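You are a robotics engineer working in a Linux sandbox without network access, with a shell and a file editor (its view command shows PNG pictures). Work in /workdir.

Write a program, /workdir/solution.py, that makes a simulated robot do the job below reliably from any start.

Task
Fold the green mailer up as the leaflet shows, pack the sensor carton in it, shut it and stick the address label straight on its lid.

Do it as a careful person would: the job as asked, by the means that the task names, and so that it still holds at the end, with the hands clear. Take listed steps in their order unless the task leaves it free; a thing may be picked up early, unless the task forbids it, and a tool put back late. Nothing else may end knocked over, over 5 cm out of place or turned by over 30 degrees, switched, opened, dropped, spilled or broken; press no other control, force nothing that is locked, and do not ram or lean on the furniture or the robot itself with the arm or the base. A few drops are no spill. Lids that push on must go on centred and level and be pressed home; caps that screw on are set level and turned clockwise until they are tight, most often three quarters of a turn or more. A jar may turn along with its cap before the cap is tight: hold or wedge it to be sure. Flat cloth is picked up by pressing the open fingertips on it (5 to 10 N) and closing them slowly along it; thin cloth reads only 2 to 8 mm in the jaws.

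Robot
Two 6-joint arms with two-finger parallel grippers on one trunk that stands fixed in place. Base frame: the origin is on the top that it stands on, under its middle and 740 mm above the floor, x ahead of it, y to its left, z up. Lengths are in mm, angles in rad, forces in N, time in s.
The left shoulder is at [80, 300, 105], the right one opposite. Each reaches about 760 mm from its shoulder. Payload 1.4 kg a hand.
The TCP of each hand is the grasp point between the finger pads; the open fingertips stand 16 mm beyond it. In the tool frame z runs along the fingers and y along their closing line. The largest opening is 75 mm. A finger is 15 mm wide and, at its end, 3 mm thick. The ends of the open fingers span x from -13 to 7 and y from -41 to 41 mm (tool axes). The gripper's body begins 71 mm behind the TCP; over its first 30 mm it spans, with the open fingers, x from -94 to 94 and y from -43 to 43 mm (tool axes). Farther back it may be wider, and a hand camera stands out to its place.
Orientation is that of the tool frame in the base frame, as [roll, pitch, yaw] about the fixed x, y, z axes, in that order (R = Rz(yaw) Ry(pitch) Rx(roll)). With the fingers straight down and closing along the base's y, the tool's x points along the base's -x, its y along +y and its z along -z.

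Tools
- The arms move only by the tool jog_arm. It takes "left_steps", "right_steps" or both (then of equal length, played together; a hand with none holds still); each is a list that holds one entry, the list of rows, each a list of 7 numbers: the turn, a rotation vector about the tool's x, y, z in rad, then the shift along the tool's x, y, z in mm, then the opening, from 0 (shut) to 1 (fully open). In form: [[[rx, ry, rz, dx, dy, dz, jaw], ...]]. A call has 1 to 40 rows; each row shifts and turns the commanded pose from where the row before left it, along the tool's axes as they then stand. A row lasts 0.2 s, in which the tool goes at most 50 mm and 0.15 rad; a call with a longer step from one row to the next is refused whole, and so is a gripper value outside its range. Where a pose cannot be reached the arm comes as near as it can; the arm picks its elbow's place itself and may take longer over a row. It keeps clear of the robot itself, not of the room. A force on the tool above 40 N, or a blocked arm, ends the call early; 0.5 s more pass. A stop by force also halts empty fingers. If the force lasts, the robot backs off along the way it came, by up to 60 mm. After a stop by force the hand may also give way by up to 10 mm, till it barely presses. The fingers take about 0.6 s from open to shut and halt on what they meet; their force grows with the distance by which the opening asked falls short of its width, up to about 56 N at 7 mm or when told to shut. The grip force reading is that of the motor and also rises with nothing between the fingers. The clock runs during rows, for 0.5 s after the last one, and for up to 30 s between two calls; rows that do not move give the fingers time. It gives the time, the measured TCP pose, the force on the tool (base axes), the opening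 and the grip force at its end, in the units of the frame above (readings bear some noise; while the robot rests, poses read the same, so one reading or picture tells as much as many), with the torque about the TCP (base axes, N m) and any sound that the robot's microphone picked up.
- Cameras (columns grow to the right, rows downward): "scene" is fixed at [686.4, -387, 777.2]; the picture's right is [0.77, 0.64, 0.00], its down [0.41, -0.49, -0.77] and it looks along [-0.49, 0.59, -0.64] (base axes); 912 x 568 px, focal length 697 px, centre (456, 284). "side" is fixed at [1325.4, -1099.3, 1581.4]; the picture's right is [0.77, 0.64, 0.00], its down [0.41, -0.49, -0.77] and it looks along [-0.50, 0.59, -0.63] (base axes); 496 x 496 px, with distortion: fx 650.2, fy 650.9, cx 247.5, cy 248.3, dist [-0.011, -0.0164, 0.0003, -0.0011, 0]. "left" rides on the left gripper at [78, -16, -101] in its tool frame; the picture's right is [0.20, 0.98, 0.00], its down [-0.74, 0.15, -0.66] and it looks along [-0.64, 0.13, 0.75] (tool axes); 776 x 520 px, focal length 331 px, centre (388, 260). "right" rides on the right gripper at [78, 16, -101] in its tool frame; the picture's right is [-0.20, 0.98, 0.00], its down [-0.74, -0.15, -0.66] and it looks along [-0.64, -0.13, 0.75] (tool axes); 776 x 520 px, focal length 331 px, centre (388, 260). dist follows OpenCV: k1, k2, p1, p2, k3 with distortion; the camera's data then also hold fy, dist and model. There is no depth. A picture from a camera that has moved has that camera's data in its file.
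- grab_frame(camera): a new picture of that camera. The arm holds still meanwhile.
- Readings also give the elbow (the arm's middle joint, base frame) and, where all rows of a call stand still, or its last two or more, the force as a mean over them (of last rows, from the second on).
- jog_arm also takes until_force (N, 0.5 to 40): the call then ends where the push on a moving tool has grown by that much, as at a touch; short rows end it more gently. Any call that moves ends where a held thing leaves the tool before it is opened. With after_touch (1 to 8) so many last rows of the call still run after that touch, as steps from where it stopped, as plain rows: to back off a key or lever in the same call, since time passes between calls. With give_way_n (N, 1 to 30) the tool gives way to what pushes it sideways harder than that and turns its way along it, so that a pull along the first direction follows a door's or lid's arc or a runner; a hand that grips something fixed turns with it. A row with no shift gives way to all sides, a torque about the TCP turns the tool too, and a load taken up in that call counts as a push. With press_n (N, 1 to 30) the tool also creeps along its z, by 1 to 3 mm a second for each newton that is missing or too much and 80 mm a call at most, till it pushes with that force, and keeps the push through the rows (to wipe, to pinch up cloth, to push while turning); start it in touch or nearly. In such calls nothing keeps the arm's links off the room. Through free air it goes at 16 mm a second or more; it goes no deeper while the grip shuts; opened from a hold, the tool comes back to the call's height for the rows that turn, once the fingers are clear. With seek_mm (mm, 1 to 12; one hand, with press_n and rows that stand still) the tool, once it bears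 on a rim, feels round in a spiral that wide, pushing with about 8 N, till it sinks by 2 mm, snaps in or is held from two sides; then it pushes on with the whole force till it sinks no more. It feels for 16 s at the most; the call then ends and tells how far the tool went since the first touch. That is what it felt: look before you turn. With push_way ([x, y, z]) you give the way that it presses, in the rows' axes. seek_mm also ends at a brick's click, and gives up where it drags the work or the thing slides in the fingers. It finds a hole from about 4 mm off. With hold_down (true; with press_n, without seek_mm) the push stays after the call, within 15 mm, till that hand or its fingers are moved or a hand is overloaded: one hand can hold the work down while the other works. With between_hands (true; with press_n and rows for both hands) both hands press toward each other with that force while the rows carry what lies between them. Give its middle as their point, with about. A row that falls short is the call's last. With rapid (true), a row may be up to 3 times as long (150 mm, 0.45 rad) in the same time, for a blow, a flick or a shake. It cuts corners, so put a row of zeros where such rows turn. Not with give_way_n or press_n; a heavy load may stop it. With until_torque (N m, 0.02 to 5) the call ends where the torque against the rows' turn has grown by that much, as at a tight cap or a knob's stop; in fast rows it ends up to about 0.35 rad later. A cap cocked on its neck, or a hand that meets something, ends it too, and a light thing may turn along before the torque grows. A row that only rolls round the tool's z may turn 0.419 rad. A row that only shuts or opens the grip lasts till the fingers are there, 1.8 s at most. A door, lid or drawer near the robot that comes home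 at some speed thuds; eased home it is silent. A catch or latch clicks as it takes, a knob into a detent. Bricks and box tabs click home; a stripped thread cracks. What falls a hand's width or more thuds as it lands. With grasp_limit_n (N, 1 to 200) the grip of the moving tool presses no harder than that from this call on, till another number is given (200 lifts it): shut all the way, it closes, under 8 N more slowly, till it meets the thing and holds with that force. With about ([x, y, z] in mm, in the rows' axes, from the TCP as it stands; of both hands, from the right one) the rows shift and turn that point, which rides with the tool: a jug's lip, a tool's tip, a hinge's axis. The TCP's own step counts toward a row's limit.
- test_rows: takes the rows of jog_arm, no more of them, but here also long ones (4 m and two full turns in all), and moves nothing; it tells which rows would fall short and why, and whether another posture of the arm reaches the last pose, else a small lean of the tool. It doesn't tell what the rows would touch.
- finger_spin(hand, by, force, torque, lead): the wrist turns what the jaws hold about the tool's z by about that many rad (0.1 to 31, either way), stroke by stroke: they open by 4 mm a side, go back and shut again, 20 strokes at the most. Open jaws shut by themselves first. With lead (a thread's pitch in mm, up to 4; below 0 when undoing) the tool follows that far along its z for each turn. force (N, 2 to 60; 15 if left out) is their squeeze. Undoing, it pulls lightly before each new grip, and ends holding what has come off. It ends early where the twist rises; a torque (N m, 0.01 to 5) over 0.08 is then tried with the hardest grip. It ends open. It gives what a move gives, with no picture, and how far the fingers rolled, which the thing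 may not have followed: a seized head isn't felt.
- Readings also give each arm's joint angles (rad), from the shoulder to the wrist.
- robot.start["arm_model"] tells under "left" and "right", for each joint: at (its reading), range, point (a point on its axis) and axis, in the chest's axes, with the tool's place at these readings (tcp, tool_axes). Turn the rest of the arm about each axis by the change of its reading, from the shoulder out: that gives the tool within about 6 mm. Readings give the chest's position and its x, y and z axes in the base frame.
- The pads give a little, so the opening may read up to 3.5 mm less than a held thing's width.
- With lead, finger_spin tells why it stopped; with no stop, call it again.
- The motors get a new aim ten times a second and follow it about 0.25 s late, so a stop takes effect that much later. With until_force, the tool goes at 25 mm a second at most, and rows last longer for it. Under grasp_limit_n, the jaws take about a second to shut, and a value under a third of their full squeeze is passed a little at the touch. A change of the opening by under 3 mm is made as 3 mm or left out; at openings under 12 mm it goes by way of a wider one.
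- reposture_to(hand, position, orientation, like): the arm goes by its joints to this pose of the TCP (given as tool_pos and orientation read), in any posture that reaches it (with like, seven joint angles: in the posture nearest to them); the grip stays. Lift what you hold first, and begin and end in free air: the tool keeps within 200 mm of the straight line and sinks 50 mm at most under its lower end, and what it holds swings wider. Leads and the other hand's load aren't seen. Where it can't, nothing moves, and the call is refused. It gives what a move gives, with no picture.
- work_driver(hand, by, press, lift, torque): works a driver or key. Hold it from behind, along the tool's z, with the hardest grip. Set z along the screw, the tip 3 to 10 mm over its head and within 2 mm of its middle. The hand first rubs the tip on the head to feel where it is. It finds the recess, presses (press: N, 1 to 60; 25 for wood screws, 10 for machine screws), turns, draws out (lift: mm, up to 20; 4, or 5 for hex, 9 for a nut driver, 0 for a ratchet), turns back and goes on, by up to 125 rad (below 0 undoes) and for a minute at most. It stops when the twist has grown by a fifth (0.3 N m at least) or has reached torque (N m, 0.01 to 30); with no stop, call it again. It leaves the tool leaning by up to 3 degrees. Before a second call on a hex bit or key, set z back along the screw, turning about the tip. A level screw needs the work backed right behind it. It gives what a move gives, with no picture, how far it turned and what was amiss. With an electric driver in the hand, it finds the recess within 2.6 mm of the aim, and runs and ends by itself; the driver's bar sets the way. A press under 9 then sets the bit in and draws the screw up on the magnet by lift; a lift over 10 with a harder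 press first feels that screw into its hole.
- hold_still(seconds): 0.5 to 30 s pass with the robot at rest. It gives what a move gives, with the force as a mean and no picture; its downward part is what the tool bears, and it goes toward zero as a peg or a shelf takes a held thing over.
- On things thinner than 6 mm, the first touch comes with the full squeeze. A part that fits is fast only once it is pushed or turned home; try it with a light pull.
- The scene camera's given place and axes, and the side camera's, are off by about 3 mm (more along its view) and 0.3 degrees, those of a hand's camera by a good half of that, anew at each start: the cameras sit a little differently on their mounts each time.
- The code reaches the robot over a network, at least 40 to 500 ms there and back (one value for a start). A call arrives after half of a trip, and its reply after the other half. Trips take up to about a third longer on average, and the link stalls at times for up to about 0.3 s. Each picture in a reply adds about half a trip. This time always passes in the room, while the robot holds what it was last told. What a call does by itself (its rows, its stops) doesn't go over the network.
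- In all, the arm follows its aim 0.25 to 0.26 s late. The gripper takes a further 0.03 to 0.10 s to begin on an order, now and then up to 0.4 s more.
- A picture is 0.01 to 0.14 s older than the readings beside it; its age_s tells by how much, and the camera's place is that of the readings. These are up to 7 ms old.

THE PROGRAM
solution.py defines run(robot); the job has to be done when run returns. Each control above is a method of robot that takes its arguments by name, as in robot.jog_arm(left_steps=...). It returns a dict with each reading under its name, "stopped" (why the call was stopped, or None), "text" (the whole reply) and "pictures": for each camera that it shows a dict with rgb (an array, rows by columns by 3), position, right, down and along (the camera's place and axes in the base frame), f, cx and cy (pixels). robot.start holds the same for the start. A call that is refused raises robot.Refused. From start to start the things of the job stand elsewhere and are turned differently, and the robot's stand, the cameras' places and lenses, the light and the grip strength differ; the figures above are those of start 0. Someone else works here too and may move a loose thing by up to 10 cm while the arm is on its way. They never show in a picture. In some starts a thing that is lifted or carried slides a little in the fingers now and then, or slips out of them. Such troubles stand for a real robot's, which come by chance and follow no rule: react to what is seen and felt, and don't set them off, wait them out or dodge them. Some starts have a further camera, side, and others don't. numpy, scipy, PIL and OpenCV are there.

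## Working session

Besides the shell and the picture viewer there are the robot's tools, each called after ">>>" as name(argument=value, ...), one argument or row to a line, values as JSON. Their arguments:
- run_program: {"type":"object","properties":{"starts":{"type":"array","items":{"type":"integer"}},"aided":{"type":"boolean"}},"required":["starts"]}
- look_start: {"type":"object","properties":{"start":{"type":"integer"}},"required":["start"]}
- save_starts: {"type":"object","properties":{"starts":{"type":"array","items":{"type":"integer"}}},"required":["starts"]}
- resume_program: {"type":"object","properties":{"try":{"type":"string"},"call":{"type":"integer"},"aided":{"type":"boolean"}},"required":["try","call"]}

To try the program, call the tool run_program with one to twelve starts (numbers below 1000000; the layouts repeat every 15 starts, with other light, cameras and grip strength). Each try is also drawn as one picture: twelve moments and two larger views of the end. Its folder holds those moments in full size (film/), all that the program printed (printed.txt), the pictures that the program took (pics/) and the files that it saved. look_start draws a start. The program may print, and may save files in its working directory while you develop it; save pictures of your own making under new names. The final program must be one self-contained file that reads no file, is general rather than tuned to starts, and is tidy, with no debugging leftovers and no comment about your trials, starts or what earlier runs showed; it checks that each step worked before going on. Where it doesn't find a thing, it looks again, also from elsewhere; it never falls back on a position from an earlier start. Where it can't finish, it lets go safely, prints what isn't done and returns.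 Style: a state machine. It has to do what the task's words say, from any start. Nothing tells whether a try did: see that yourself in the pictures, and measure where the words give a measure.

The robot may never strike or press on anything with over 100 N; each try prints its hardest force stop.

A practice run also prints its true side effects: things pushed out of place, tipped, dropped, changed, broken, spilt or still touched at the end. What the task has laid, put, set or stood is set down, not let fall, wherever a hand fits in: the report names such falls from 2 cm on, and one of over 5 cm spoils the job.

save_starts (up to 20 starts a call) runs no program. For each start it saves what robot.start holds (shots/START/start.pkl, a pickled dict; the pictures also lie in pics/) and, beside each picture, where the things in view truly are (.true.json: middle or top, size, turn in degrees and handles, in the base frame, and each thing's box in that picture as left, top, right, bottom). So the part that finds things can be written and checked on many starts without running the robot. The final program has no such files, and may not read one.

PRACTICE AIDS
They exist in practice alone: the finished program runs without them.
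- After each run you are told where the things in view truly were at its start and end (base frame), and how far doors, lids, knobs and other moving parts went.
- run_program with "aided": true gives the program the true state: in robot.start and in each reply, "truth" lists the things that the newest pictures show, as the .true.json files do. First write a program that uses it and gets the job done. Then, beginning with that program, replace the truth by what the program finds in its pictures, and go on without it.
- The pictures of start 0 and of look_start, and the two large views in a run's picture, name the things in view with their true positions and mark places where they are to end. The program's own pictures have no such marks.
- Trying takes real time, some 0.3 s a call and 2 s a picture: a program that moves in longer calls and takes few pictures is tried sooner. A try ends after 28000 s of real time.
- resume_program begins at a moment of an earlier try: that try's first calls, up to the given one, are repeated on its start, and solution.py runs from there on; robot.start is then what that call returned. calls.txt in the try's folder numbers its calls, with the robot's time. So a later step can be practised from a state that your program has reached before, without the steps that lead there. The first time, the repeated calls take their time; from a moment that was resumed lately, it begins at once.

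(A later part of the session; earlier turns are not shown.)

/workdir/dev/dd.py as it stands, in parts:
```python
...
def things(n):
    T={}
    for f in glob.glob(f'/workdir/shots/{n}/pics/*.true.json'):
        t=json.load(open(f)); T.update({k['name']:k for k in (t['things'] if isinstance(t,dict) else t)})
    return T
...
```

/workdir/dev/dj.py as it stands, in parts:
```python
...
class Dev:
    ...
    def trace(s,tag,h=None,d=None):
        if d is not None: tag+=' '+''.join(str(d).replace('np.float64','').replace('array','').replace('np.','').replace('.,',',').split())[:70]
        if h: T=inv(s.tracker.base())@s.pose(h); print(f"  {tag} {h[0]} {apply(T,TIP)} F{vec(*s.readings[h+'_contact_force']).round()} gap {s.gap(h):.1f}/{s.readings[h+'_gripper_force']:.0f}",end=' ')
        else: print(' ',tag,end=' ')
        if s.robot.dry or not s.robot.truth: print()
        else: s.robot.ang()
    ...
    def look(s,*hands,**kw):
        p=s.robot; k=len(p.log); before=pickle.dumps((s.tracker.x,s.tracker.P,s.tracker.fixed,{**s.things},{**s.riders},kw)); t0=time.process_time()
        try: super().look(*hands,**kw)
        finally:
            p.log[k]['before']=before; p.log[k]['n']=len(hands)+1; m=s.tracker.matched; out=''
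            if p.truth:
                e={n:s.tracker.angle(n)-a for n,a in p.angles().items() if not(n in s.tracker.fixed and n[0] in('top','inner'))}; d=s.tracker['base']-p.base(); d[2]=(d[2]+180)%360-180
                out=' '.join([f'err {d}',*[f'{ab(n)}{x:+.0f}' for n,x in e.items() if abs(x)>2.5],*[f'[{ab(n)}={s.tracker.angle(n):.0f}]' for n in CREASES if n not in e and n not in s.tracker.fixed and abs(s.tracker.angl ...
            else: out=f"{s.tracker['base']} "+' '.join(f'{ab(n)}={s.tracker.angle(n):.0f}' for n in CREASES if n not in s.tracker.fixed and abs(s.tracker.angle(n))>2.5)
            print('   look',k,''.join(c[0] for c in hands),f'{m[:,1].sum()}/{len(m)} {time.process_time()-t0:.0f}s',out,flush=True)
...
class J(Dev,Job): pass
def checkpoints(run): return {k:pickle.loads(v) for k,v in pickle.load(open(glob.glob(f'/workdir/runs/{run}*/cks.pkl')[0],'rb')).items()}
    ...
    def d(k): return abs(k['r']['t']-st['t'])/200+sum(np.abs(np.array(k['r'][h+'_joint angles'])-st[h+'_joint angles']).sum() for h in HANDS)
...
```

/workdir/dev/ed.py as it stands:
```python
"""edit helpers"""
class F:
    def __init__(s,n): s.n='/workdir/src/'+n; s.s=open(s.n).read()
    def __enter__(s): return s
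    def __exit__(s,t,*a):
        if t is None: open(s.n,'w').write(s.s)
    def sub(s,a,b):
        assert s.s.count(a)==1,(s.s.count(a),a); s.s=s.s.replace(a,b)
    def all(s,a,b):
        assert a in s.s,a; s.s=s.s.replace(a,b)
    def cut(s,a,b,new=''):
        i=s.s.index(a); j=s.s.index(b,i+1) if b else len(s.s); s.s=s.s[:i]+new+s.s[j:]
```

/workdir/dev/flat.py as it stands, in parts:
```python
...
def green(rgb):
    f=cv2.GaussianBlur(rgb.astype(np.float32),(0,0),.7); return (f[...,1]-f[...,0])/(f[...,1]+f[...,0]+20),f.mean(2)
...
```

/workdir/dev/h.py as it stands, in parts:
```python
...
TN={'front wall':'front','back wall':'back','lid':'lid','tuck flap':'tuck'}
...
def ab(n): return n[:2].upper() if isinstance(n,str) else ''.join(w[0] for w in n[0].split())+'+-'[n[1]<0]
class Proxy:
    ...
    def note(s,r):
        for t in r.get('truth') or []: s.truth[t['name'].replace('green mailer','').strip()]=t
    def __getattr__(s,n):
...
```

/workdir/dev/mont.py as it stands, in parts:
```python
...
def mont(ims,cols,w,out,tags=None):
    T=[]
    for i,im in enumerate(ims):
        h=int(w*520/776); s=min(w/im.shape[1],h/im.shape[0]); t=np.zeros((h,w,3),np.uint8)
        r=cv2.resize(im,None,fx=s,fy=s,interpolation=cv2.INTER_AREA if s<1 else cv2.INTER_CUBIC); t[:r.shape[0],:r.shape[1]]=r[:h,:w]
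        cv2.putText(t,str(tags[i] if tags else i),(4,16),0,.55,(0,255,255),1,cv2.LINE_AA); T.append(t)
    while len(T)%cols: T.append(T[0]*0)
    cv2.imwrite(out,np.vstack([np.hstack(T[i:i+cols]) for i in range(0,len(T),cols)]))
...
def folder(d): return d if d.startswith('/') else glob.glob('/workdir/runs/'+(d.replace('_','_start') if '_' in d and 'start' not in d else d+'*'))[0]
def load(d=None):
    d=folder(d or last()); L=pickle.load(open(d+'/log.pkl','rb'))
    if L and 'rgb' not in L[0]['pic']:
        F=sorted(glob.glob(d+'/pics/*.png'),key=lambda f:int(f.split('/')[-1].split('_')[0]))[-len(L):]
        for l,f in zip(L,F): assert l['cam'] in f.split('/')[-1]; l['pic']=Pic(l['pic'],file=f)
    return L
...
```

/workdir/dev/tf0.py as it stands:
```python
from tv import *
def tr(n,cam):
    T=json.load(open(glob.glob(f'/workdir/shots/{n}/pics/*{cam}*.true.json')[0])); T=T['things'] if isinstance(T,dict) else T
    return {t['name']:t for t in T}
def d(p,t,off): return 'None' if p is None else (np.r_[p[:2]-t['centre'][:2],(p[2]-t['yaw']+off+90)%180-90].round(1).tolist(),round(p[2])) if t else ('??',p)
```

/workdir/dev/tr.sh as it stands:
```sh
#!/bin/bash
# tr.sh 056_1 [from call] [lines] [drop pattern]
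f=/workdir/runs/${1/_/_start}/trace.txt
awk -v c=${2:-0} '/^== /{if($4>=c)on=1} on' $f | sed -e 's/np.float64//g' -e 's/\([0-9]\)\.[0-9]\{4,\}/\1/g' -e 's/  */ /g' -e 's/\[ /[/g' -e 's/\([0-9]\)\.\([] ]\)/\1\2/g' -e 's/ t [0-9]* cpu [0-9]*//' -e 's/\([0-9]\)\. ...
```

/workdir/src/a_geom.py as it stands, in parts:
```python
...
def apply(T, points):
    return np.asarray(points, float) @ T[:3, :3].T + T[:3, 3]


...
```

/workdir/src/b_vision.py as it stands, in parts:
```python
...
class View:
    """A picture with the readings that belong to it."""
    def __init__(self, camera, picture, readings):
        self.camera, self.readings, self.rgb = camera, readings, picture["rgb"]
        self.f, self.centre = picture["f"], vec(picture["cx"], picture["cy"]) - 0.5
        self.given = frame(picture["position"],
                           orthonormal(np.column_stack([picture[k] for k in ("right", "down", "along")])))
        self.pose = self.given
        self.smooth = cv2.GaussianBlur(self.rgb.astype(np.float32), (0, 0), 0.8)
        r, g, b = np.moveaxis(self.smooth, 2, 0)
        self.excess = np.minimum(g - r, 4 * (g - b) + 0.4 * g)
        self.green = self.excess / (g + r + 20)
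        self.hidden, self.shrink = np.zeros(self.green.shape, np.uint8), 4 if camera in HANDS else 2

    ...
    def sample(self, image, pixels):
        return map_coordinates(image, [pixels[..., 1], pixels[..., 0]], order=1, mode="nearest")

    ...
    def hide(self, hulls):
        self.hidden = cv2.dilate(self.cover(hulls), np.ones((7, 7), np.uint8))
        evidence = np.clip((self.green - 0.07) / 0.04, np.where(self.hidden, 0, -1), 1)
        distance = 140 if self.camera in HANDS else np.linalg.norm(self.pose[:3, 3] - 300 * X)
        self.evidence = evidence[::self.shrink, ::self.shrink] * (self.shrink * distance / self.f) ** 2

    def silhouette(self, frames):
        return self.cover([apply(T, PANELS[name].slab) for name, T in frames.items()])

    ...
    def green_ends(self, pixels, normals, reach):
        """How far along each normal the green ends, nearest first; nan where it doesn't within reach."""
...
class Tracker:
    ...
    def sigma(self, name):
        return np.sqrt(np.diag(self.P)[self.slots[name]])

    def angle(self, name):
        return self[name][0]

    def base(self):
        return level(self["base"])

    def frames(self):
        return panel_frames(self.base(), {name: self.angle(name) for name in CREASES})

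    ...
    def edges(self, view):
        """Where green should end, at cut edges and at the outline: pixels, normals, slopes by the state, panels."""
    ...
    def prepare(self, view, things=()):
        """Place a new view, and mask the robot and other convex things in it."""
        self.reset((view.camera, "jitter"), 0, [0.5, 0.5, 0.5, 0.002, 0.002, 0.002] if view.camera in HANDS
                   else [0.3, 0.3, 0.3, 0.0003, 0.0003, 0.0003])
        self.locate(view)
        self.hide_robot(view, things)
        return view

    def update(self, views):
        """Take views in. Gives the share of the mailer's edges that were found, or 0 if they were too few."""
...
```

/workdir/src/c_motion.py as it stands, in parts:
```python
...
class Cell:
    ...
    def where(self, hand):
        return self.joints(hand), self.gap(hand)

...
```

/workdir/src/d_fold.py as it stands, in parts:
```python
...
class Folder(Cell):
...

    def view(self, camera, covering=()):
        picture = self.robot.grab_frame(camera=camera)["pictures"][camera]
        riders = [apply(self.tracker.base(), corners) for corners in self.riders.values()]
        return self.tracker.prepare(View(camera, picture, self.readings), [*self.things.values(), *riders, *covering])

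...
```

View /workdir/v/m1.png

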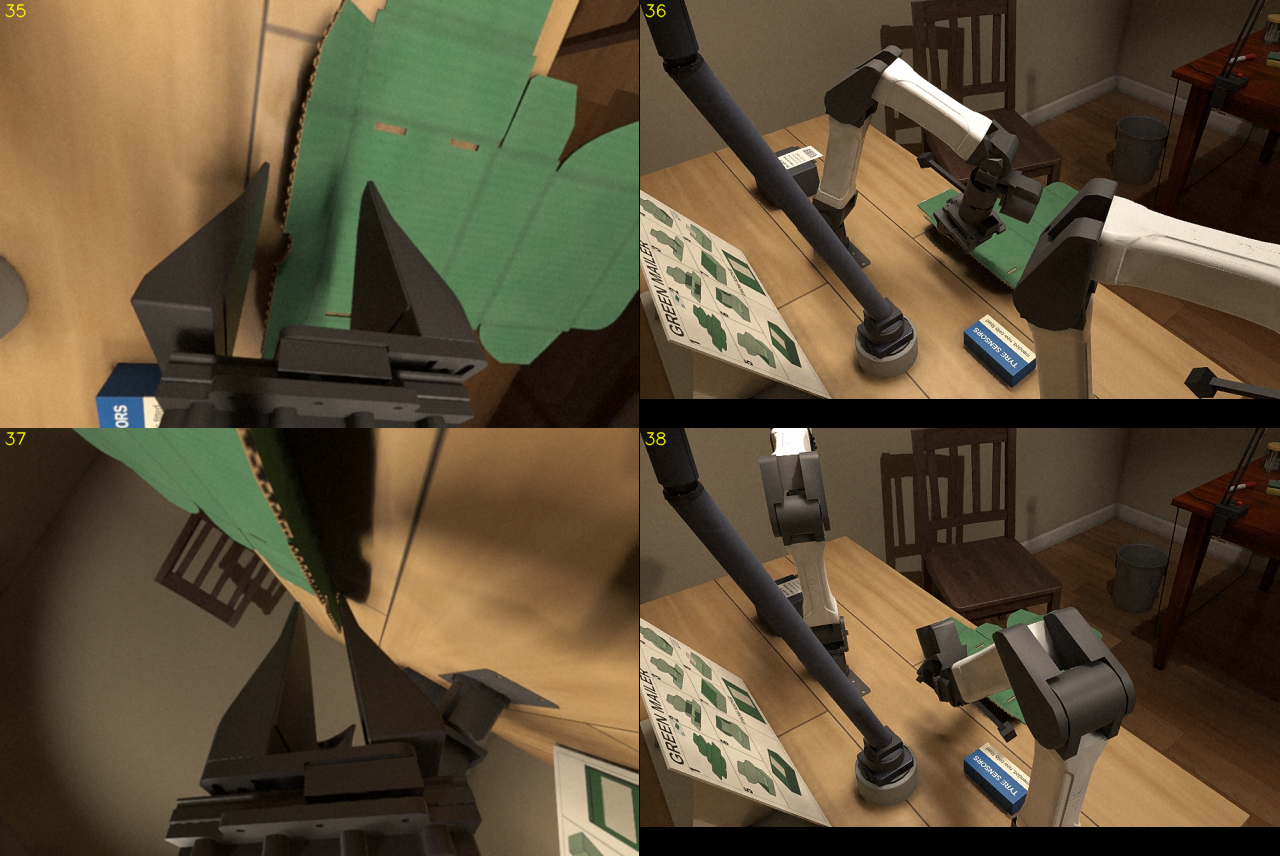

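View /workdir/v/m.png

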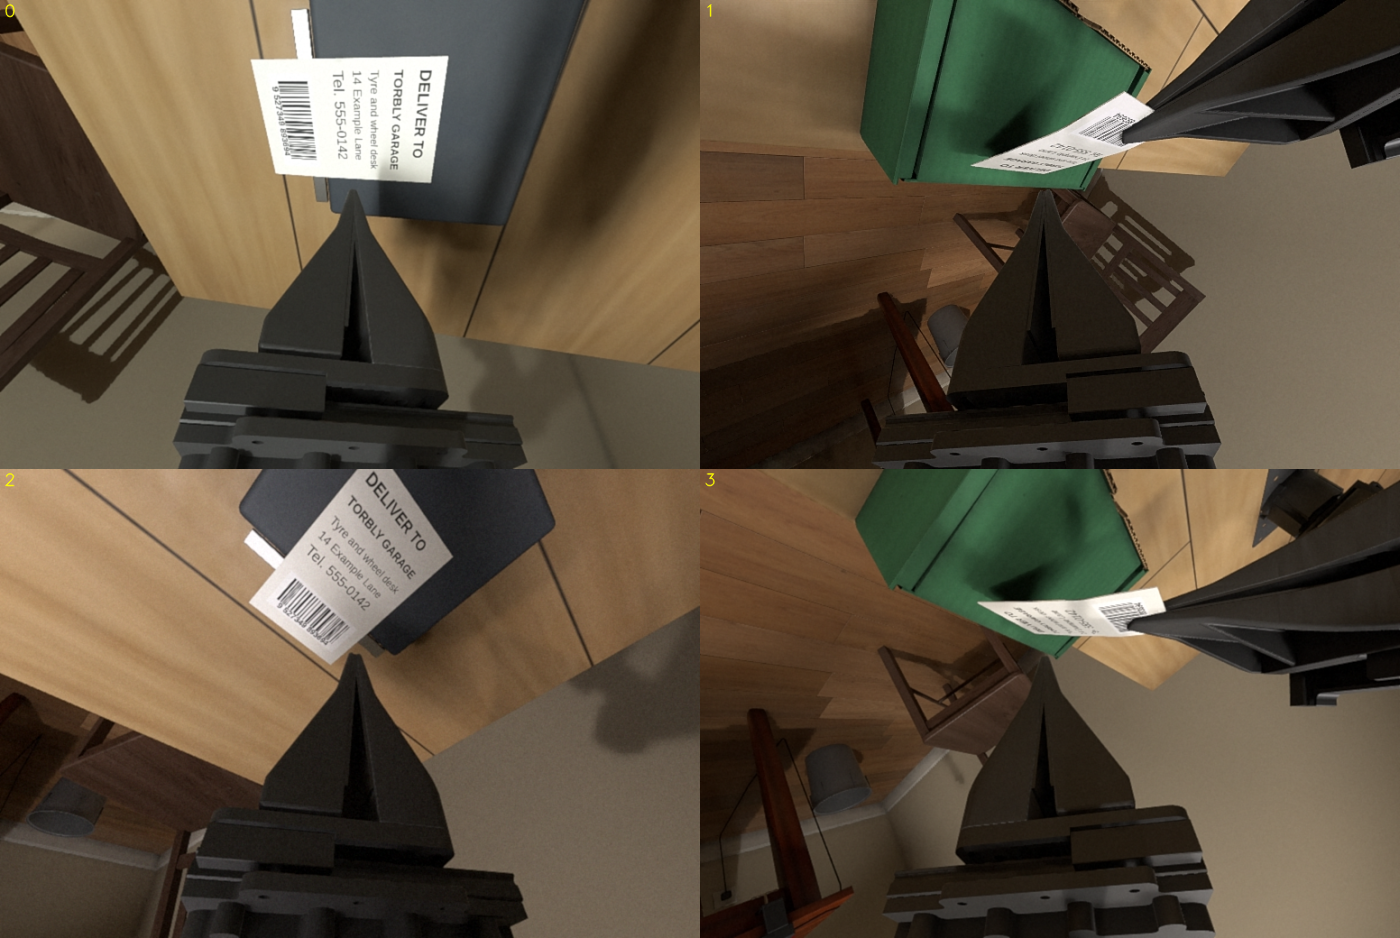

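```bash
cd /workdir; sed -n '135,425p' src/b_vision.py
```

```text
class Tracker:
    """One Gaussian estimate of the arms' and cameras' errors and of the mailer's place and folds.

    Each picture updates it by fitting the cut edges of the mailer's panels to where the green ends.
    """

    def __init__(self, arms):
        self.arms, self.slots, mean, spread = arms, {}, [], []

        def add(name, sigmas, values=0.0):
            self.slots[name] = slice(len(mean), len(mean) + len(sigmas))
            mean.extend(np.broadcast_to(values, len(sigmas)))
            spread.extend(sigmas)

        for hand in HANDS:
            add((hand, "zero"), [0.012, 0.012, 0.012, 0.04, 0.04, 0.04])
            add((hand, "flex"), [1e-6, 0.002, 0.002, 0.006, 0.006, 1e-6], [0, 0.001, 0.001, 0.012, 0.012, 0])
            add((hand, "stand"), [5, 5, 2.5])
            add((hand, "mount"), [1.0, 1.0, 1.3, 0.003, 0.003, 0.003])
        add(("scene", "mount"), [4, 4, 7, 0.007, 0.007, 0.007])
        add(("scene", "jitter"), [1e-3] * 6)
        add("base", [30, 30, 10])
        for name in CREASES:
            add(name, [0.2])
        for hand in HANDS:
            add((hand, "jitter"), [1e-3] * 6)
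        self.x, self.P = np.array(mean, float), np.diag(np.square(spread))
        self.mailer = np.arange(self.slots["base"].start, self.slots[CREASES[-1]].stop)
        self.fixed, self.matched = set(), np.zeros((0, 2), int)

    def __getitem__(self, name):
        return self.x[self.slots[name]]

    def reset(self, name, value, sigma):
        slot = self.slots[name]
        self.x[slot] = value
        self.P[slot, :] = self.P[:, slot] = 0
        self.P[slot, slot] = np.diag(np.broadcast_to(np.square(sigma), len(self[name])))

    def loosen(self, name, sigma):
        slot = self.slots[name]
        self.P[slot, slot] += np.diag(np.broadcast_to(np.square(sigma), len(self[name])))

    def sigma(self, name):
        return np.sqrt(np.diag(self.P)[self.slots[name]])

    def angle(self, name):
        return self[name][0]

    def base(self):
        return level(self["base"])

    def frames(self):
        return panel_frames(self.base(), {name: self.angle(name) for name in CREASES})

    def joint_errors(self, hand, q):
        return self[hand, "zero"] + self[hand, "flex"] * self.arms[hand].weight_torques(q)

    def true_joints(self, readings, hand):
        q = self.arms[hand].solve(read_pose(readings, hand))
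        q = read_joints(readings, hand) if q is None else q
        return q + self.joint_errors(hand, q)

    def true_pose(self, readings, hand):
        return frame(self[hand, "stand"]) @ self.arms[hand].pose(self.true_joints(readings, hand))

    def true_chain(self, hand, q):
        """Like Arm.chain, but where the arm truly is at joint readings q."""
        tool, points, axes = self.arms[hand].chain(q + self.joint_errors(hand, q))
        return frame(self[hand, "stand"]) @ tool, points + self[hand, "stand"], axes

    def joints_for(self, hand, T):
        """The joint readings at which the tool truly has pose T; None if there are none."""
        q = self.arms[hand].solve(frame(-self[hand, "stand"]) @ T)
        q = None if q is None else q - self.joint_errors(hand, q)
        return q if self.arms[hand].margin(q) > 0 else None

    def locate(self, view):
        """Set the view's camera pose; give how it moves (shift, turn about the origin) with the state."""
        twists = np.zeros((6, len(self.x)))
        camera, pose = view.camera, view.given
        if camera in HANDS:
            q = self.true_joints(view.readings, camera)
            tool, points, axes = self.arms[camera].chain(q)
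            pose = frame(self[camera, "stand"]) @ tool @ inv(read_pose(view.readings, camera)) @ pose
            joints = np.vstack([np.cross(points, axes).T, axes.T])
            twists[:, self.slots[camera, "zero"]] = joints
            twists[:, self.slots[camera, "flex"]] = joints * self.arms[camera].weight_torques(q)
            twists[:3, self.slots[camera, "stand"]] = np.eye(3)
        for name in ((camera, "mount"), (camera, "jitter")):
            pose = pose @ frame(self[name][:3], rotv(self[name][3:]))
            R = pose[:3, :3]
            twists[:, self.slots[name]] = np.block([[R, np.cross(pose[:3, 3], R.T).T], [np.zeros((3, 3)), R]])
        view.pose = pose
        return twists

    def hide_robot(self, view, things=()):
        hulls = list(things)
        capsules = list(MAST)
        for hand, arm in self.arms.items():
            tool, points, axes = arm.chain(self.true_joints(view.readings, hand))
            stand = self[hand, "stand"]
            parts, links = arm.hand_parts(view.readings[hand + "_finger_gap"]), arm.links(points + stand, axes)
            if hand == view.camera:
                parts, links = parts[:5], links[:2]
            hulls += [apply(tool, part.corners) + stand for part in parts]
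            capsules += links
        view.hide(hulls + [np.vstack([a + BALL * r, b + BALL * r]) for a, b, r in capsules])

    def edges(self, view):
        """Where green should end, at cut edges and at the outline: pixels, normals, slopes by the state, panels."""
        twists, frames, eye = self.locate(view), self.frames(), view.pose[:3, 3]
        parts = []
        for i, (name, panel) in enumerate(PANELS.items()):
            T = frames[name]
            face = CARD if apply(inv(T), eye)[2] > CARD / 2 else 0.0
            parts.append((apply(T, panel.spots + face * Z), apply(T, panel.spots + (CARD - face) * Z),
                          panel.normals @ T[:3, :3].T, np.cross(panel.normals, Z) @ T[:3, :3].T,
                          np.full(len(panel.spots), i), panel.cut))
        spots, behind, outs, alongs, owners, cut = map(np.concatenate, zip(*parts))
        pixels = view.project(spots)
        tangents = view.project(spots + alongs * 0.1) - pixels
        normals = tangents[:, ::-1] * (1, -1) / (np.linalg.norm(tangents, axis=1)[:, None] + 1e-9)
        spread = ((view.project(spots + outs * 0.1) - pixels) * normals).sum(1) * 10
        normals *= np.where(spread < 0, -1, 1)[:, None]
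        rim_width = ((view.project(behind) - pixels) * normals).sum(1)
        spots = np.where((~cut & (rim_width > 0))[:, None], behind, spots)
        pixels, local = view.project(spots), apply(inv(view.pose), spots)
        clear = view.sample(view.silhouette(frames), pixels + 2.5 * normals) == 0
        keep = (view.free(pixels) & (local[:, 2] > 25) & (np.abs(spread) > 0.15 * view.f / local[:, 2])
                & (clear | cut & (rim_width > 1.5)))
        for offset in (-3, 0, 4):
            hits = panels_hit(frames, eye, eye + view.rays((pixels + offset * normals)[keep]) * local[keep, 2:])
            hits[owners[keep], np.arange(keep.sum())] = np.inf
            unhidden = hits.min(0) > 1 + (4 if offset > 0 else -1) / local[keep, 2]
            keep[keep] = unhidden | ~cut[keep] & (offset <= 0)
        spots, pixels, normals, local, owners = (a[keep] for a in (spots, pixels, normals, local, owners))
        pull = np.c_[normals, -(normals * local[:, :2]).sum(1) / local[:, 2]] * view.f / local[:, 2:]
        pull = pull @ view.pose[:3, :3].T
        wrench = np.c_[pull, np.cross(spots, pull)]
        slopes = -wrench @ twists

        def turning(point, axis):
            return np.radians(wrench @ np.r_[cross(point, axis), axis])

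        slopes[:, self.slots["base"]] = np.c_[pull[:, :2], turning(frames["base"][:3, 3], Z)]
        for name, moved in CARRIES.items():
            T, panel = frames[name], PANELS[name]
            slopes[:, self.slots[name].start] = moved[owners] * turning(apply(T, panel.crease), T[:3, :3] @ panel.axis)
        return pixels, normals, slopes, owners, np.hypot(1, 1.0 * ~cut[keep] * view.f / local[:, 2])

    def fit(self, views, prior, spread):
        """Pull the state onto the edges in the views; give the information gained and which edges match."""
        stiffness = np.linalg.inv(spread)
        for share in (1, 1, 0.7, 0.5, 0.35, 0.22, 0.12, 0.05, 0, 0):
            information, pull, matched = stiffness.copy(), stiffness @ (prior - self.x), []
            for view in views:
                pixels, normals, slopes, owners, blur = self.edges(view)
                if len(pixels):
                    reach = np.clip(share * 2.5 * np.sqrt(((slopes @ spread) * slopes).sum(1)), 0, 70) + 3.5 * blur
                    misses = view.green_ends(pixels, normals, reach)
                    miss = np.nan_to_num(misses)
                    weights = np.isfinite(misses) / (1 + (3.5 * miss / reach) ** 2) / (2.2 * blur ** 2 + reach ** 2 / 36)
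                    information += slopes.T @ (slopes * weights[:, None])
                    pull += slopes.T @ (weights * miss)
                    matched.append(np.c_[owners, np.abs(np.nan_to_num(misses, nan=99)) < 1.8 * blur])
            self.x = self.x + np.linalg.solve(information, pull)
        return information, np.vstack([np.zeros((0, 2), int), *matched])

    def overlap(self, views):
        """By how many mm2 the mailer, as estimated, covers more green than other colours."""
        frames = self.frames()
        return sum(view.overlap(frames) for view in views)

    def oddness(self, prior):
        """How unlikely the mailer's state is; a big surprise counts for little more than a small one."""
        misses = (self.x - prior)[self.mailer]
        return (1.5 * np.log1p(misses ** 2 / np.diag(self.P)[self.mailer] / 2) + np.abs(misses) / 12).sum()

    def search(self, views, prior):
        """Shift, turn and fold the estimate by trial until it covers the green."""
        def score(name, value):
            self[name][:] = value
            return self.overlap(views) / AREA - self.oddness(prior)

        for view in views:
            self.locate(view)
        for sizes in ((40, 40, 20, 10, 5), (8, 4, 2)):
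            self["base"][:] = climb(partial(score, "base"), self["base"].copy(), sizes, (1, 1, 0.3))
            for name in CREASES:
                angle = self.angle(name)
                if name not in self.fixed:
                    self[name][0] = max(angle, prior[self.slots[name]][0], angle - 4, angle + 4, *range(-10, 111, 10),
                                        key=partial(score, name))

    def scan(self, views, name):
        """Turn one crease to where most edges are found."""
        def score(angle):
            self[name][0], total = angle, 0.0
            for view in views:
                pixels, normals, slopes, _, blur = self.edges(view)
                if len(pixels):
                    reach = 1.8 * blur + 2 * np.abs(slopes[:, self.slots[name].start])
                    total += (np.isfinite(view.green_ends(pixels, normals, reach)) - 0.5).sum() / 2
            return total + self.overlap(views) / AREA

        self[name][0] = max(range(-8, 111, 4), key=score)

    def settle(self, views, prior):
        """Fit from the present state on; give its score, the state, the information and the edges that match."""
        surprise = np.zeros(len(prior))
        surprise[self.mailer] = (self.x - prior)[self.mailer]
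        surprised = np.abs(surprise) > 2 * np.sqrt(np.diag(self.P))
        information, matched = self.fit(views, prior + surprise * surprised, self.P + np.diag(surprised * 36.0))
        others = np.delete(np.arange(len(prior)), self.mailer)
        drift = (self.x - prior)[others]
        score = (self.overlap(views) / AREA + (matched[:, 1] - 0.4).sum() / 2 - self.oddness(prior)
                 - drift @ np.linalg.solve(self.P[np.ix_(others, others)], drift) / 2)
        return score, self.x.copy(), information, matched

    def prepare(self, view, things=()):
        """Place a new view, and mask the robot and other convex things in it."""
        self.reset((view.camera, "jitter"), 0, [0.5, 0.5, 0.5, 0.002, 0.002, 0.002] if view.camera in HANDS
                   else [0.3, 0.3, 0.3, 0.0003, 0.0003, 0.0003])
        self.locate(view)
        self.hide_robot(view, things)
        return view

    def update(self, views):
        """Take views in. Gives the share of the mailer's edges that were found, or 0 if they were too few."""
        for name in set(CREASES) - self.fixed:
            self.loosen(name, 2.5 if abs(self.angle(name)) > 5 else 0.5)
        prior, random, scanned = self.x.copy(), np.random.default_rng(0), {"base", *self.fixed}
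        best = self.settle(views, prior)
        for attempt in range(7):
            self.x, (owners, found) = best[1].copy(), best[3].T
            wanting = dict(zip(PANELS, np.bincount(owners, 0.55 - found, len(PANELS))))
            worst = max(wanting, key=lambda name: wanting[name] * (name not in scanned))
            if attempt < 2 and (attempt == 0 or (found - 0.8).sum() < 0):
                self.x = best[1].copy() if attempt else prior.copy()
                self.search(views, prior)
            elif worst not in scanned and wanting[worst] > 2.5 and (found - 0.5).sum() > 0:
                self.scan(views, worst)
                scanned.add(worst)
            elif (found - 0.7).sum() < 0:
                self.x += np.linalg.cholesky(self.P) @ random.standard_normal(len(prior))
            else:
                continue
            best = max(best, self.settle(views, prior), key=lambda result: result[0])
        _, self.x, information, self.matched = best
        share = self.matched[:, 1].mean() if self.matched[:, 1].sum() >= 20 else 0.0
        if share > 0.6:
            P = np.linalg.inv(information)
            self.P = (P + P.T) / 2
        else:
            self.x, share = prior, 0.0
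        for view in views:
            self.locate(view)
        return share

    def search_blank(self, view):
        """Find the flat blank anywhere on the table; give the share of it that is seen green."""
        cell, half = 5.0, 60
        xs, ys = np.arange(-250, 800, cell), np.arange(-700, 900, cell)
        green, seen = view.from_above(xs, ys, CARD, view.green)
        evidence = np.where(seen, np.where(green > 0.06, 1, -0.6), 0).astype(np.float32)
        best = (-np.inf,)
        for yaw in range(0, 360, 3):
            shape = np.zeros((2 * half + 1, 2 * half + 1), np.float32)
            for panel in PANELS.values():
                corners = (panel.corners @ rot(Z, yaw)[:2, :2].T / cell + half)[:, ::-1]
                cv2.fillConvexPoly(shape, np.round(corners * 16).astype(np.int32), 1, shift=4)
            scores = cv2.matchTemplate(evidence, shape, cv2.TM_CCORR) / shape.sum()
            i, j = np.unravel_index(scores.argmax(), scores.shape)
            best = max(best, (scores[i, j], xs[i + half], ys[j + half], (yaw + 180) % 360 - 180))
        self.reset("base", best[1:], [8, 8, 3])
        return best[0]


# ---------------------------------------------------------------- the carton and the label
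# Carton frame: origin under its middle, x along it.
# Label frame: origin in its middle, x toward the end that juts over the feeder, z out of the printed face.

CARTON = vec(115, 56, 32)
CARTON_CORNERS = cuboid((-0.5, 0.5), (-0.5, 0.5), (0, 1)) * CARTON
LABEL = vec(94, 62)
LABEL_CORNERS = cuboid(*np.outer(LABEL, (-0.5, 0.5)), [0])
LABEL_HEIGHT = 75.0
FEEDER = vec(-98, -57, -LABEL_HEIGHT), vec(20, 57, 0)  # opposite corners, label frame
```

```bash
cd /workdir/dev; cat t54.py | head -30; ls -t t*.py | head -12; grep -l "before" t*.py
```

```text
from dj import *
import mont
from tf0 import d
def views(run,idx=None):
    L=mont.load(run); K=checkpoints(mont.folder(run).split('/')[-1]); k=K[max(K)]; t=k['d']['tracker']
    for i,l in enumerate(L):
        if idx is None or i in idx:
            v=View(l['cam'],l['pic'],l['r']); t.prepare(v); yield i,v,{q['name']:q for q in l['truth']},t
if __name__=='__main__':
  for run in sys.argv[1:]:
    for i,v,T,t in views(run,range(14)):
        c,sc=find_carton(v); l,sl=find_label(v); print(run,i,v.camera[0],sc and 'CARTON',d(c,T.get('sensor carton'),0),sl and 'LABEL',sl and d(l,T.get('address label'),90))
t58.py
t57.py
t56.py
t55.py
t54.py
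t53.py
tf0.py
t52.py
t51.py
t50.py
tf2.py
tf.py
tv.py
```

```bash
cd /workdir/dev; cat > lk.py <<'P'
"""lk.py run idx... : replay looks, overlay"""
from dj import *
import mont
_c={}
def setup(run,i):
    if run not in _c:
        K=checkpoints(mont.folder(run).split('/')[-1]); _c[run]=mont.load(run),K[max(K)]['d']['tracker']
    L,t=_c[run]; x,P,fixed,things,riders,kw=pickle.loads(L[i]['before']); t.x,t.P,t.fixed=x.copy(),P.copy(),set(fixed)
    V=[t.prepare(View(l['cam'],l['pic'],l['r']),[*things.values(),*[apply(t.base(),c) for c in riders.values()],*kw.get('covering',())]) for l in L[i:i+L[i]['n']]]
    T={q['name'].replace('green mailer','').strip():q for q in L[i+L[i]['n']-1]['truth']}
    return t,V,T
def err(t,T):
    if '' not in T: return '',0
    b=T['']; d=t['base']-vec(*b['centre'][:2],b['yaw']-90); d[2]=(d[2]+180)%360-180
    e={TN[n]:t.angle(TN[n])-q['now'] for n,q in T.items() if n in TN and TN[n] not in t.fixed}
    return f"{d.round()} "+' '.join(f'{ab(n)}{x:+.0f}' for n,x in e.items() if abs(x)>2.5),max(np.abs(d).max(),*map(abs,e.values()),0)
def overlay(t,v,gain=1.6):
    im=np.clip(255*(v.rgb/255.)**(1/gain),0,255).astype(np.uint8)[...,::-1].copy(); im[v.hidden>0]=im[v.hidden>0]*.6+(40,0,40)
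    px,n,_,own,blur=t.edges(v)
    if len(px):
        m=v.green_ends(px,n,1.8*blur)
        for p,k in zip(px,m): cv2.circle(im,tuple(int(a*8) for a in p),12,(0,255,255) if np.isfinite(k) else (0,0,255),-1,cv2.LINE_AA,3)
    return im
def evid(v):
    e=np.clip((v.green-0.07)/0.04,-1,1); return np.dstack([(e<0)*-e*120,(e>0)*e*255,v.hidden*90]).astype(np.uint8)
if __name__=='__main__':
    ims=[]
    for i in map(int,sys.argv[2:]):
        t,V,T=setup(sys.argv[1],i); print('prior',*err(t,T)[:1],'sig FR',t.sigma('front')); a=overlay(t,V[0]); s=t.update(V); print(i,round(s,2),err(t,T)[0])
        ims+=[a,overlay(t,V[0]),evid(V[0]),overlay(t,V[-1])]
    mont.mont(ims,2,700,'/workdir/v/m.png')
P
python3 lk.py 059_6 37
```

```text
prior [ 1. -3.  0.]  sig FR [0.6]
37 0.69 [ 1. -2.  0.] FR-9
```

View /workdir/v/m.png

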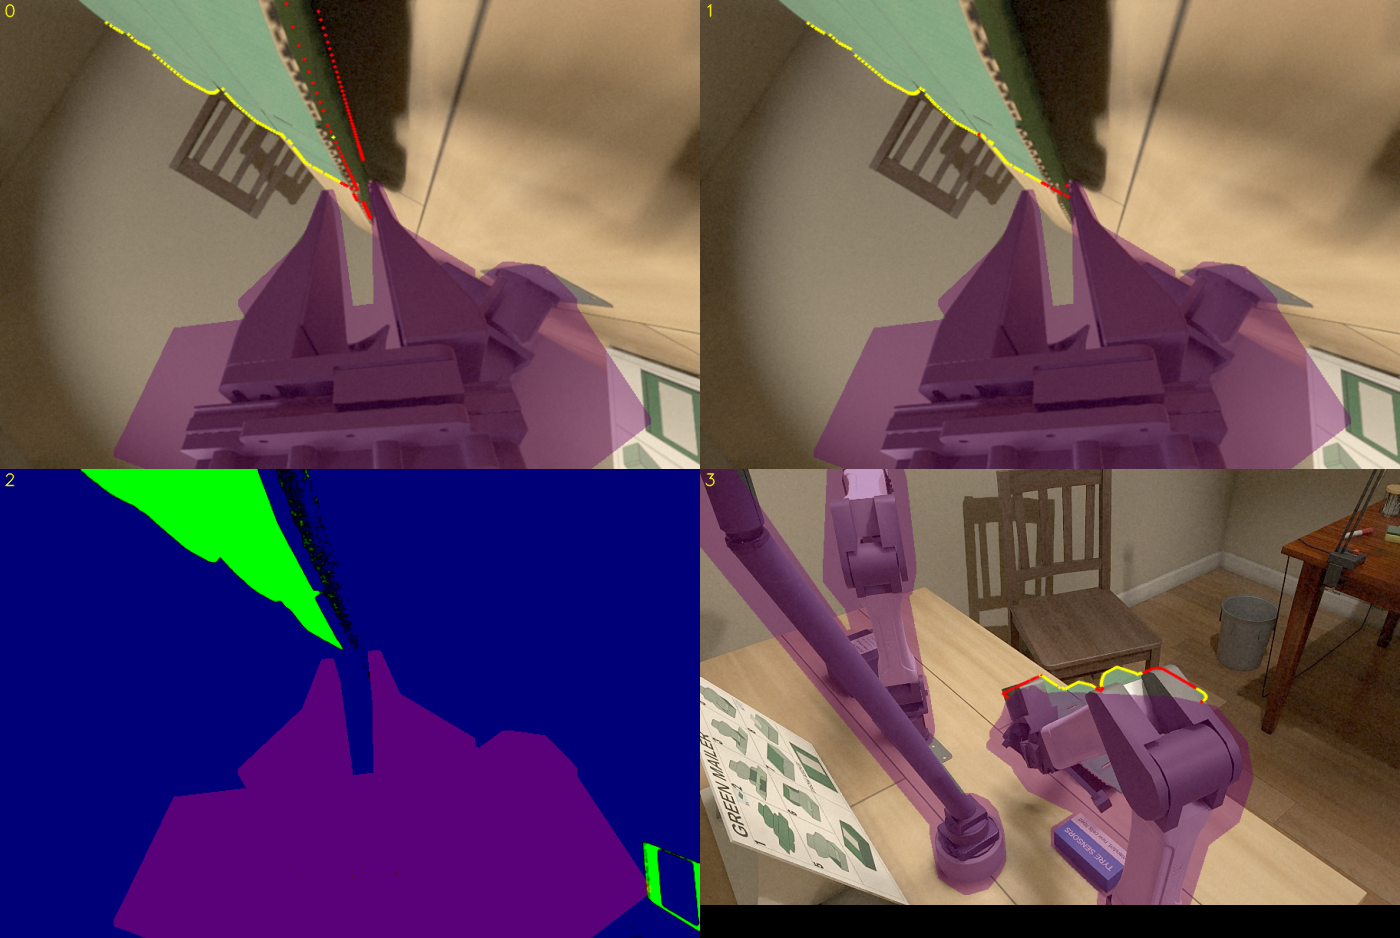

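```bash
cd /workdir/dev; python3 - <<'P'
from lk import *
t,V,T=setup('059_6',37); v=V[0]
for y in (40,100,150):
    x0=int(300+ (y)*0.42)
    print(y,[tuple(cv2.blur(v.smooth,(3,3))[y,x].round().astype(int).tolist()) for x in range(x0,x0+110,12)])
# darkness statistic on visible model faces in several runs
import random
for run in ('059_6','059_1','059_2','059_3','057_6','058_0'):
    L=mont.load(run); out=[]
    for i,l in enumerate(L):
        if 'before' in l and i%5==0 and i<120:
            t,V,T=setup(run,i)
            for v in V[:1]:
                m=(v.silhouette(t.frames())>0)&(v.hidden==0); m=cv2.erode(m.astype(np.uint8),np.ones((15,15),np.uint8))>0
                if m.sum()>2000:
                    g=v.smooth[...,1][m]; bad=v.green[m]<0.07
                    out.append((bad.mean(),(bad&(g<20)).mean(),(bad&(g<32)).mean(),(g<20).mean(),(g<32).mean()))
    print(run,len(out),np.mean(out,0).round(3).tolist(),np.max(out,0).round(2).tolist())
P
```

```text
40 [(131, 104, 65), (28, 33, 11), (27, 28, 11), (9, 11, 2), (7, 3, 1), (9, 5, 1), (10, 6, 2), (12, 7, 2), (11, 5, 1), (14, 8, 2)]
100 [(54, 48, 24), (25, 29, 11), (16, 17, 4), (9, 5, 2), (13, 7, 2), (14, 8, 2), (15, 9, 3), (17, 9, 3), (21, 11, 3), (41, 28, 14)]
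150 [(49, 43, 24), (27, 32, 12), (15, 16, 5), (15, 10, 3), (19, 12, 5), (21, 14, 4), (34, 24, 10), (143, 108, 68), (173, 133, 83), (187, 147, 94)]
059_6 5 [0.436, 0.003, 0.007, 0.003, 0.007] [1.0, 0.01, 0.02, 0.01, 0.02]
059_1 9 [0.026, 0.0, 0.001, 0.008, 0.027] [0.07, 0.0, 0.0, 0.06, 0.17]
059_2 12 [0.04, 0.003, 0.01, 0.014, 0.072] [0.19, 0.02, 0.07, 0.15, 0.39]
059_3 11 [0.052, 0.003, 0.015, 0.009, 0.07] [0.26, 0.01, 0.11, 0.04, 0.28]
057_6 3 [0.023, 0.0, 0.0, 0.0, 0.0] [0.05, 0.0, 0.0, 0.0, 0.0]
058_0 9 [0.032, 0.007, 0.012, 0.012, 0.033] [0.1, 0.02, 0.04, 0.04, 0.17]
```

```bash
cd /workdir/dev; cat > lr.py <<'P'
"""regression over stored looks: lr.py out part nparts"""
from lk import *
import re
todo=[]
for run in ('059_6','059_1','059_2','059_3','057_6','057_0','057_1','057_2','058_0','056_1')+tuple(sys.argv[4:]):
    for l in open(mont.folder(run)+'/trace.txt'):
        m=re.match(r'\s+look (\d+) ',l)
        if m:
            i=int(m[1])
            if run=='059_6' and i>37 or run[:3] in('059','058') and i>(122 if run!='058_0' else 22): continue
            if 'BAD' in l or (i*7+len(run)+int(run[-1]))%11==0: todo.append((run,i))
out={}
for run,i in todo[int(sys.argv[2])::int(sys.argv[3])]:
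    t,V,T=setup(run,i); s=t.update(V); out[run,i]=(s,*err(t,T))
pickle.dump(out,open(f'/tmp/lr_{sys.argv[1]}_{sys.argv[2]}.pkl','wb'))
P
cat > lrc.py <<'P'
import pickle,glob,sys,numpy as np
A,B=({k:v for f in glob.glob(f'/tmp/lr_{n}_*.pkl') for k,v in pickle.load(open(f,'rb')).items()} for n in sys.argv[1:3])
K=sorted(set(A)&set(B)); print(len(K),'mean',[round(np.mean([min(20,D[k][2]) for k in K]),2) for D in (A,B)],'>7:',[sum(D[k][2]>7 for k in K) for D in (A,B)])
for k in K:
    if abs(A[k][2]-B[k][2])>2 or B[k][2]>8: print(*k,f'{A[k][0]:.2f} {A[k][1]} -> {B[k][0]:.2f} {B[k][1]}'[:150])
P
export OMP_NUM_THREADS=1 OPENBLAS_NUM_THREADS=1; time (python3 lr.py a 0 2 & python3 lr.py a 1 2; wait)
python3 - <<'P'
from ed import F
with F('b_vision.py') as f:
    f.sub("""        self.hidden, self.shrink = np.zeros""","""        self.murky = ((g < 50) & (np.abs(self.green - 0.03) < 0.06)).astype(np.uint8)  # may be green in deep shade
        self.hidden, self.shrink = np.zeros""")
    f.sub("np.where(self.hidden, 0, -1), 1)","np.where(self.hidden | self.murky, 0, -1), 1)")
    f.sub("""                & (clear | cut & (rim_width > 1.5)))""","""                & (clear | cut & (rim_width > 1.5)) & (view.sample(view.murky, pixels - 4 * normals) == 0))""")
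P
(python3 lr.py b 0 2 & python3 lr.py b 1 2; wait); python3 lrc.py a b
```

```text
55 mean [np.float64(4.97), np.float64(4.83)] >7: [np.int64(10), np.int64(9)]
056_1 73 0.98 [-5.  1. -0.] LI-8 -> 0.98 [-5.  1. -0.] LI-8
056_1 81 0.99 [-4.  1. -0.] LI-9 -> 0.99 [-4.  1. -0.] LI-9
057_2 107 0.87 [3. 0. 0.] o-+10 be--6 LI+6 -> 0.87 [3. 0. 0.] o-+10 be--6 LI+6
059_3 63 0.80 [-13.   3.   4.] FR+7 -> 0.81 [-13.   3.   4.] FR+7
059_3 96 0.91 [ 0. -0.  0.] t--17 be--6 w-+6 i--57 -> 0.91 [ 0. -0.  0.] t--17 be--6 w-+6 i--57
059_3 98 0.92 [-0. -2.  0.] t--16 be--6 w-+6 i--56 -> 0.92 [-0. -2.  0.] t--15 be--6 w-+5 i--56
059_6 37 0.69 [ 1. -2.  0.] FR-9 -> 0.68 [ 1. -2.  0.] 
real	1m26.915s
user	2m28.031s
sys	0m1.362s
```

```bash
cd /workdir/dev; ./tr.sh 059_3 315 26 'XXX' | cut -c1-150; ./tr.sh 059_3 125 14 'XXX' | cut -c1-200; grep -h "TEXT" ../runs/059_start[23]/trace.txt | grep -v heard | cut -c1-260
```

```text
== lock_sides call 334
 look 98 l 437/475 2s err [0 -1 0] t--16 be--6 w-+6 i--56 BAD
 roll up a side ((22,20,20,-1),25) l [21 -134 93] F[-1 0 0] gap 15/0 fe+=86 FR=88 be+=84 BA=83 | [341 -49 -180]
 rolled l [22 -82 29] F[0 1 0] gap 27/0 fe+=86 FR=88 be+=84 BA=83 | [341 -49 -180]
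 shut l [22 -84 29] F[0 1 -1] gap 8/60 fe+=86 FR=88 be+=84 BA=83 | [341 -49 -180]
 down l [23 -84 28] F[0 1 10] gap 9/18 fe+=86 FR=88 be+=84 BA=83 | [341 -49 -180]
 down l [23 -84 27] F[0 0 16] gap 9/18 fe+=86 FR=88 be+=84 BA=83 | [341 -49 -180]
 down l [24 -84 26] F[-1 2 22] gap 9/18 fe+=86 FR=88 be+=84 BA=83 | [341 -49 -180]
 down l [26 -86 16] F[-1 1 24] gap 9/18 fe+=86 FR=88 be+=84 BA=83 | [341 -49 -180]
 TEXT 348 None ['heard: click, click']
 down l [26 -87 4] F[-1 2 25] gap 9/18 fe+=86 FR=88 be+=84 BA=84 | [341 -49 -180]
== lock_sides call 353
 tip the mailer (((88,55),0,-1),) r [65 56 72] F[1 -1 0] gap 18/0 fe+=86 FR=88 be+=84 BA=88 | [341 -49 -180]
 around r [53 52 37 ] F[0 0 1] gap 15/0 fe+=86 FR=88 be+=84 BA=88 | [341 -49 -180]
 gripped r [55 53 35] F[0 1 2] gap 2/61 fe+=86 FR=88 be+=84 BA=88 | [346 -49 -179] 6 c364
 tipped r [53 93 50] F[1 -1 6] gap 2/60 fe+=86 o+=52 FR=88 be+=85 BA=88 | [347 -84 -179] 52 c365
 down r [52 53 36] F[-1 -1 3] gap 2/60 fe+=86 o+=27 FR=88 be+=84 BA=88 | [346 -48 -179] 2 c367
== lock_sides call 370
 take the mailer (((97,-38),-44,1),) l [59 -40 77] F[-1 0 1] gap 18/0 fe+=86 o+=27 FR=88 be+=84 BA=88 | [345 -49 -180]
 around l [57 -36 42] F[0 1 0] gap 18/0 fe+=86 o+=27 FR=88 be+=84 BA=88 | [345 -49 -180]
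 gripped l [57 -37 41 ] F[0 0 0] gap 2/60 fe+=86 o+=27 FR=88 be+=84 BA=88 | [345 -49 -179] 1 c379
 holds l [59 -42 36] F[0 0 15] gap 2/60 fe+=86 o+=27 FR=88 be+=84 BA=88 | [337 52 179] 1 c382
 look 108 345/382 1s err [-1 0 0] be+-3
== lock_sides call 383
 look 109 r 548/650 2s err [-1 1 0] fe+-4 be+-4
 roll up a side ((27,10,13,1),25) r [27 227 29] F[-1 1 1] gap 14/0 fe+=86 o+=27 FR=88 be+=84 BA=88 | [337 52 179] 1 c388
== stand_back call 132
 fold the back wall (((-180,103),15,1),(4),-12) r [-154 139 79] F[1 0 1] gap 19/0 FR=90 BA=35 w+=4 | [333 77 179]
 around r [-166 115 66] F[0 -4 1] gap 19/0 FR=90 BA=35 w+=5 | [337 81 -178]
 gripped r [-165 114 67] F[3 -3 -1] gap 0/36 FR=90 BA=32 w+=3 | [337 81 -178]
Trying again to fold the back wall: the fingers missed a panel.
 TEXT 143 None ['right hand out of reach, approached as far as the arm can: row 5 (row 5: joint 4 at its end (1 is at the shoulder); short by 17 mm and 017 rad)']
== stand_back call 156
 take the mailer (((97,-38),-44,1),) l [65 -40 75] F[0 2 1] gap 19/0 FR=83 BA=37 w+=4 | [334 79 -180]
 around l [62 -37 43] F[-1 0 1] gap 19/0 FR=83 BA=37 w+=4 | [334 79 -180]
 gripped l [60 -36 43] F[-2 0 1] gap 2/53 FR=82 BA=36 w+=4 | [334 79 -180]
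 holds l [60 -39 39] F[-1 -1 16] gap 2/53 FR=89 BA=36 w+=4 | [334 79 179]
== stand_back call 168
 fold the back wall (((-180,103),15,1),(3),-12) r [-155 141 79] F[-3 2 0] gap 19/0 FR=90 BA=36 w+=4 | [334 79 179]
 around r [-155 102 68] F[1 0 0] gap 19/0 FR=90 BA=36 w+=4 | [334 79 179]
  TEXT 133 stopped in row 19 (right hand): the arm was blocked; the commanded pose is now the measured one []
  TEXT 188 None ['left hand out of reach, approached as far as the arm can: row 29 (row 29: joint 4 at its end (1 is at the shoulder); short by 11.0 mm and 0.087 rad)']
  TEXT 143 None ['right hand out of reach, approached as far as the arm can: row 5 (row 5: joint 4 at its end (1 is at the shoulder); short by 17.0 mm and 0.017 rad)']
```

```bash
cd /workdir/dev; ./tr.sh 059_3 310 14 'XXX' | cut -c1-150; grep -B3 -A8 "TEXT 188" ../runs/059_start2/trace.txt | cut -c1-130; python3 - <<'P'
from lk import *
K=checkpoints('059_start2'); k=K[max(K)]; print(np.array(k['model']['left']['range']).round(2).tolist())
L=mont.load('059_2')
for l in L:
    if 180<l['call']<200: print(l['call'],l['cam'],l['r']['left_joint angles'])
P
sed -n '184,192p' ../runs/059_start2/calls.txt
```

```text
== lock_sides call 314
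 look 94 l 318/383 2s err [0 0 0] fe-+3
 roll up a side ((22,20,20,-1),35) l [20 -229 30 ] F[0 1 1] gap 14/0 fe+=86 FR=88 be+=84 fe-=84 BA=82 o-=25 be-=84 | [341 -51 -180]
 rolled l [20 -78 26] F[0 -2 2] gap 26/1 fe+=86 FR=88 be+=84 fe-=89 BA=82 o-=88 t-=62 be-=89 i-=95 | [341 -50 -180]
 shut l [20 -85 25] F[0 0 2] gap 8/60 fe+=86 FR=88 be+=84 BA=82 | [341 -50 -180]
 down l [21 -85 24] F[-2 1 10] gap 8/20 fe+=86 FR=88 be+=84 BA=82 | [341 -50 -180]
 down l [22 -85 23] F[-2 1 17] gap 8/21 fe+=86 FR=88 be+=84 BA=82 | [341 -50 -180]
 down l [22 -86 22] F[-2 0 21] gap 8/20 fe+=86 FR=88 be+=84 BA=82 | [341 -50 -180]
 down l [24 -87 15] F[-2 2 26] gap 9/19 fe+=86 FR=88 be+=84 BA=82 | [341 -50 -180]
 down l [24 -88 0] F[-1 -1 25] gap 9/16 fe+=86 FR=88 be+=84 BA=83 | [341 -50 -180]
 look 96 l 341/373 3s err [0 0 0] t--17 be--6 w-+6 i--57 BAD
== lock_sides call 334
 look 98 l 437/475 2s err [0 -1 0] t--16 be--6 w-+6 i--56 BAD
 roll up a side ((22,20,20,-1),25) l [21 -134 93] F[-1 0 0] gap 15/0 fe+=86 FR=88 be+=84 BA=83 | [341 -49 -180]
  trimmed r [23.3 54.7 16.4] F[ 0. -0.  0.] gap 0.0/4 FR=89 fe+=147 fe-=-22 BA=69 be+=84 | [ 280.  136. -179.] 0 c180
   look 57 r 380/406 2s err [ 3.1 -0.1 -0.4]
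== fold_ears call 184 t 468 cpu 83
  TEXT 188 None ['left hand out of reach, approached as far as the arm can: row 29 (row 29: joint 4 at its end (1 is at the should
Trying again to fold the ears in: the left arm met something on its way.
   look 59 l 496/514 2s err [ 2.7 -0.   0.6]
   look 61 r 667/702 2s err [2.8 0.1 0.7]
== fold_ears call 199 t 509 cpu 90
   look 63 r 492/527 2s err [2.7 0.1 0.6]
  take the mailer (((97.5,38),44,-1),) r [63.6 40.5 71.3] F[ 0. -0.  0.] gap 19.0/0 FR=83 fe+=85 fe-=-22 BA=69 be+=84 | [ 280.  13
  around r [62.2 34.4 44.1] F[-1.  1. -0.] gap 19.0/0 FR=83 fe+=85 fe-=-22 BA=69 be+=84 | [ 280.  136. -180.] 0 c205
  gripped r [62.3 35.1 43. ] F[-0.  0.  1.] gap 2.6/54 FR=83 fe+=85 fe-=-22 BA=69 be+=84 | [ 280.  136. -180.] 0 c206
[[-2.58, 3.02], [-1.54, 2.06], [0.0, 0.0], [0.03, 3.05], [-1.54, 1.54], [0.03, 3.11], [-2.06, 2.06]]
183 right [0.093, -0.368, 0.0, 2.484, 0.955, 0.674, -1.384]
184 scene [0.093, -0.368, 0.0, 2.484, 0.955, 0.674, -1.384]
194 left [0.241, -0.351, 0.0, 2.272, 0.873, 1.292, 0.552]
195 scene [0.241, -0.351, 0.0, 2.272, 0.873, 1.292, 0.552]
198 right [-1.065, -0.147, 0.0, 1.742, 1.318, 1.625, 0.089]
199 scene [-1.065, -0.147, 0.0, 1.742, 1.318, 1.625, 0.089]
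184 468.4 s grab_frame
185 472.1 s jog_arm
186 474.6 s jog_arm
187 475.2 s test_rows
188 481.9 s jog_arm
189 482.3 s test_rows
190 484.4 s jog_arm
191 485.5 s reposture_to
192 490.9 s jog_arm
```

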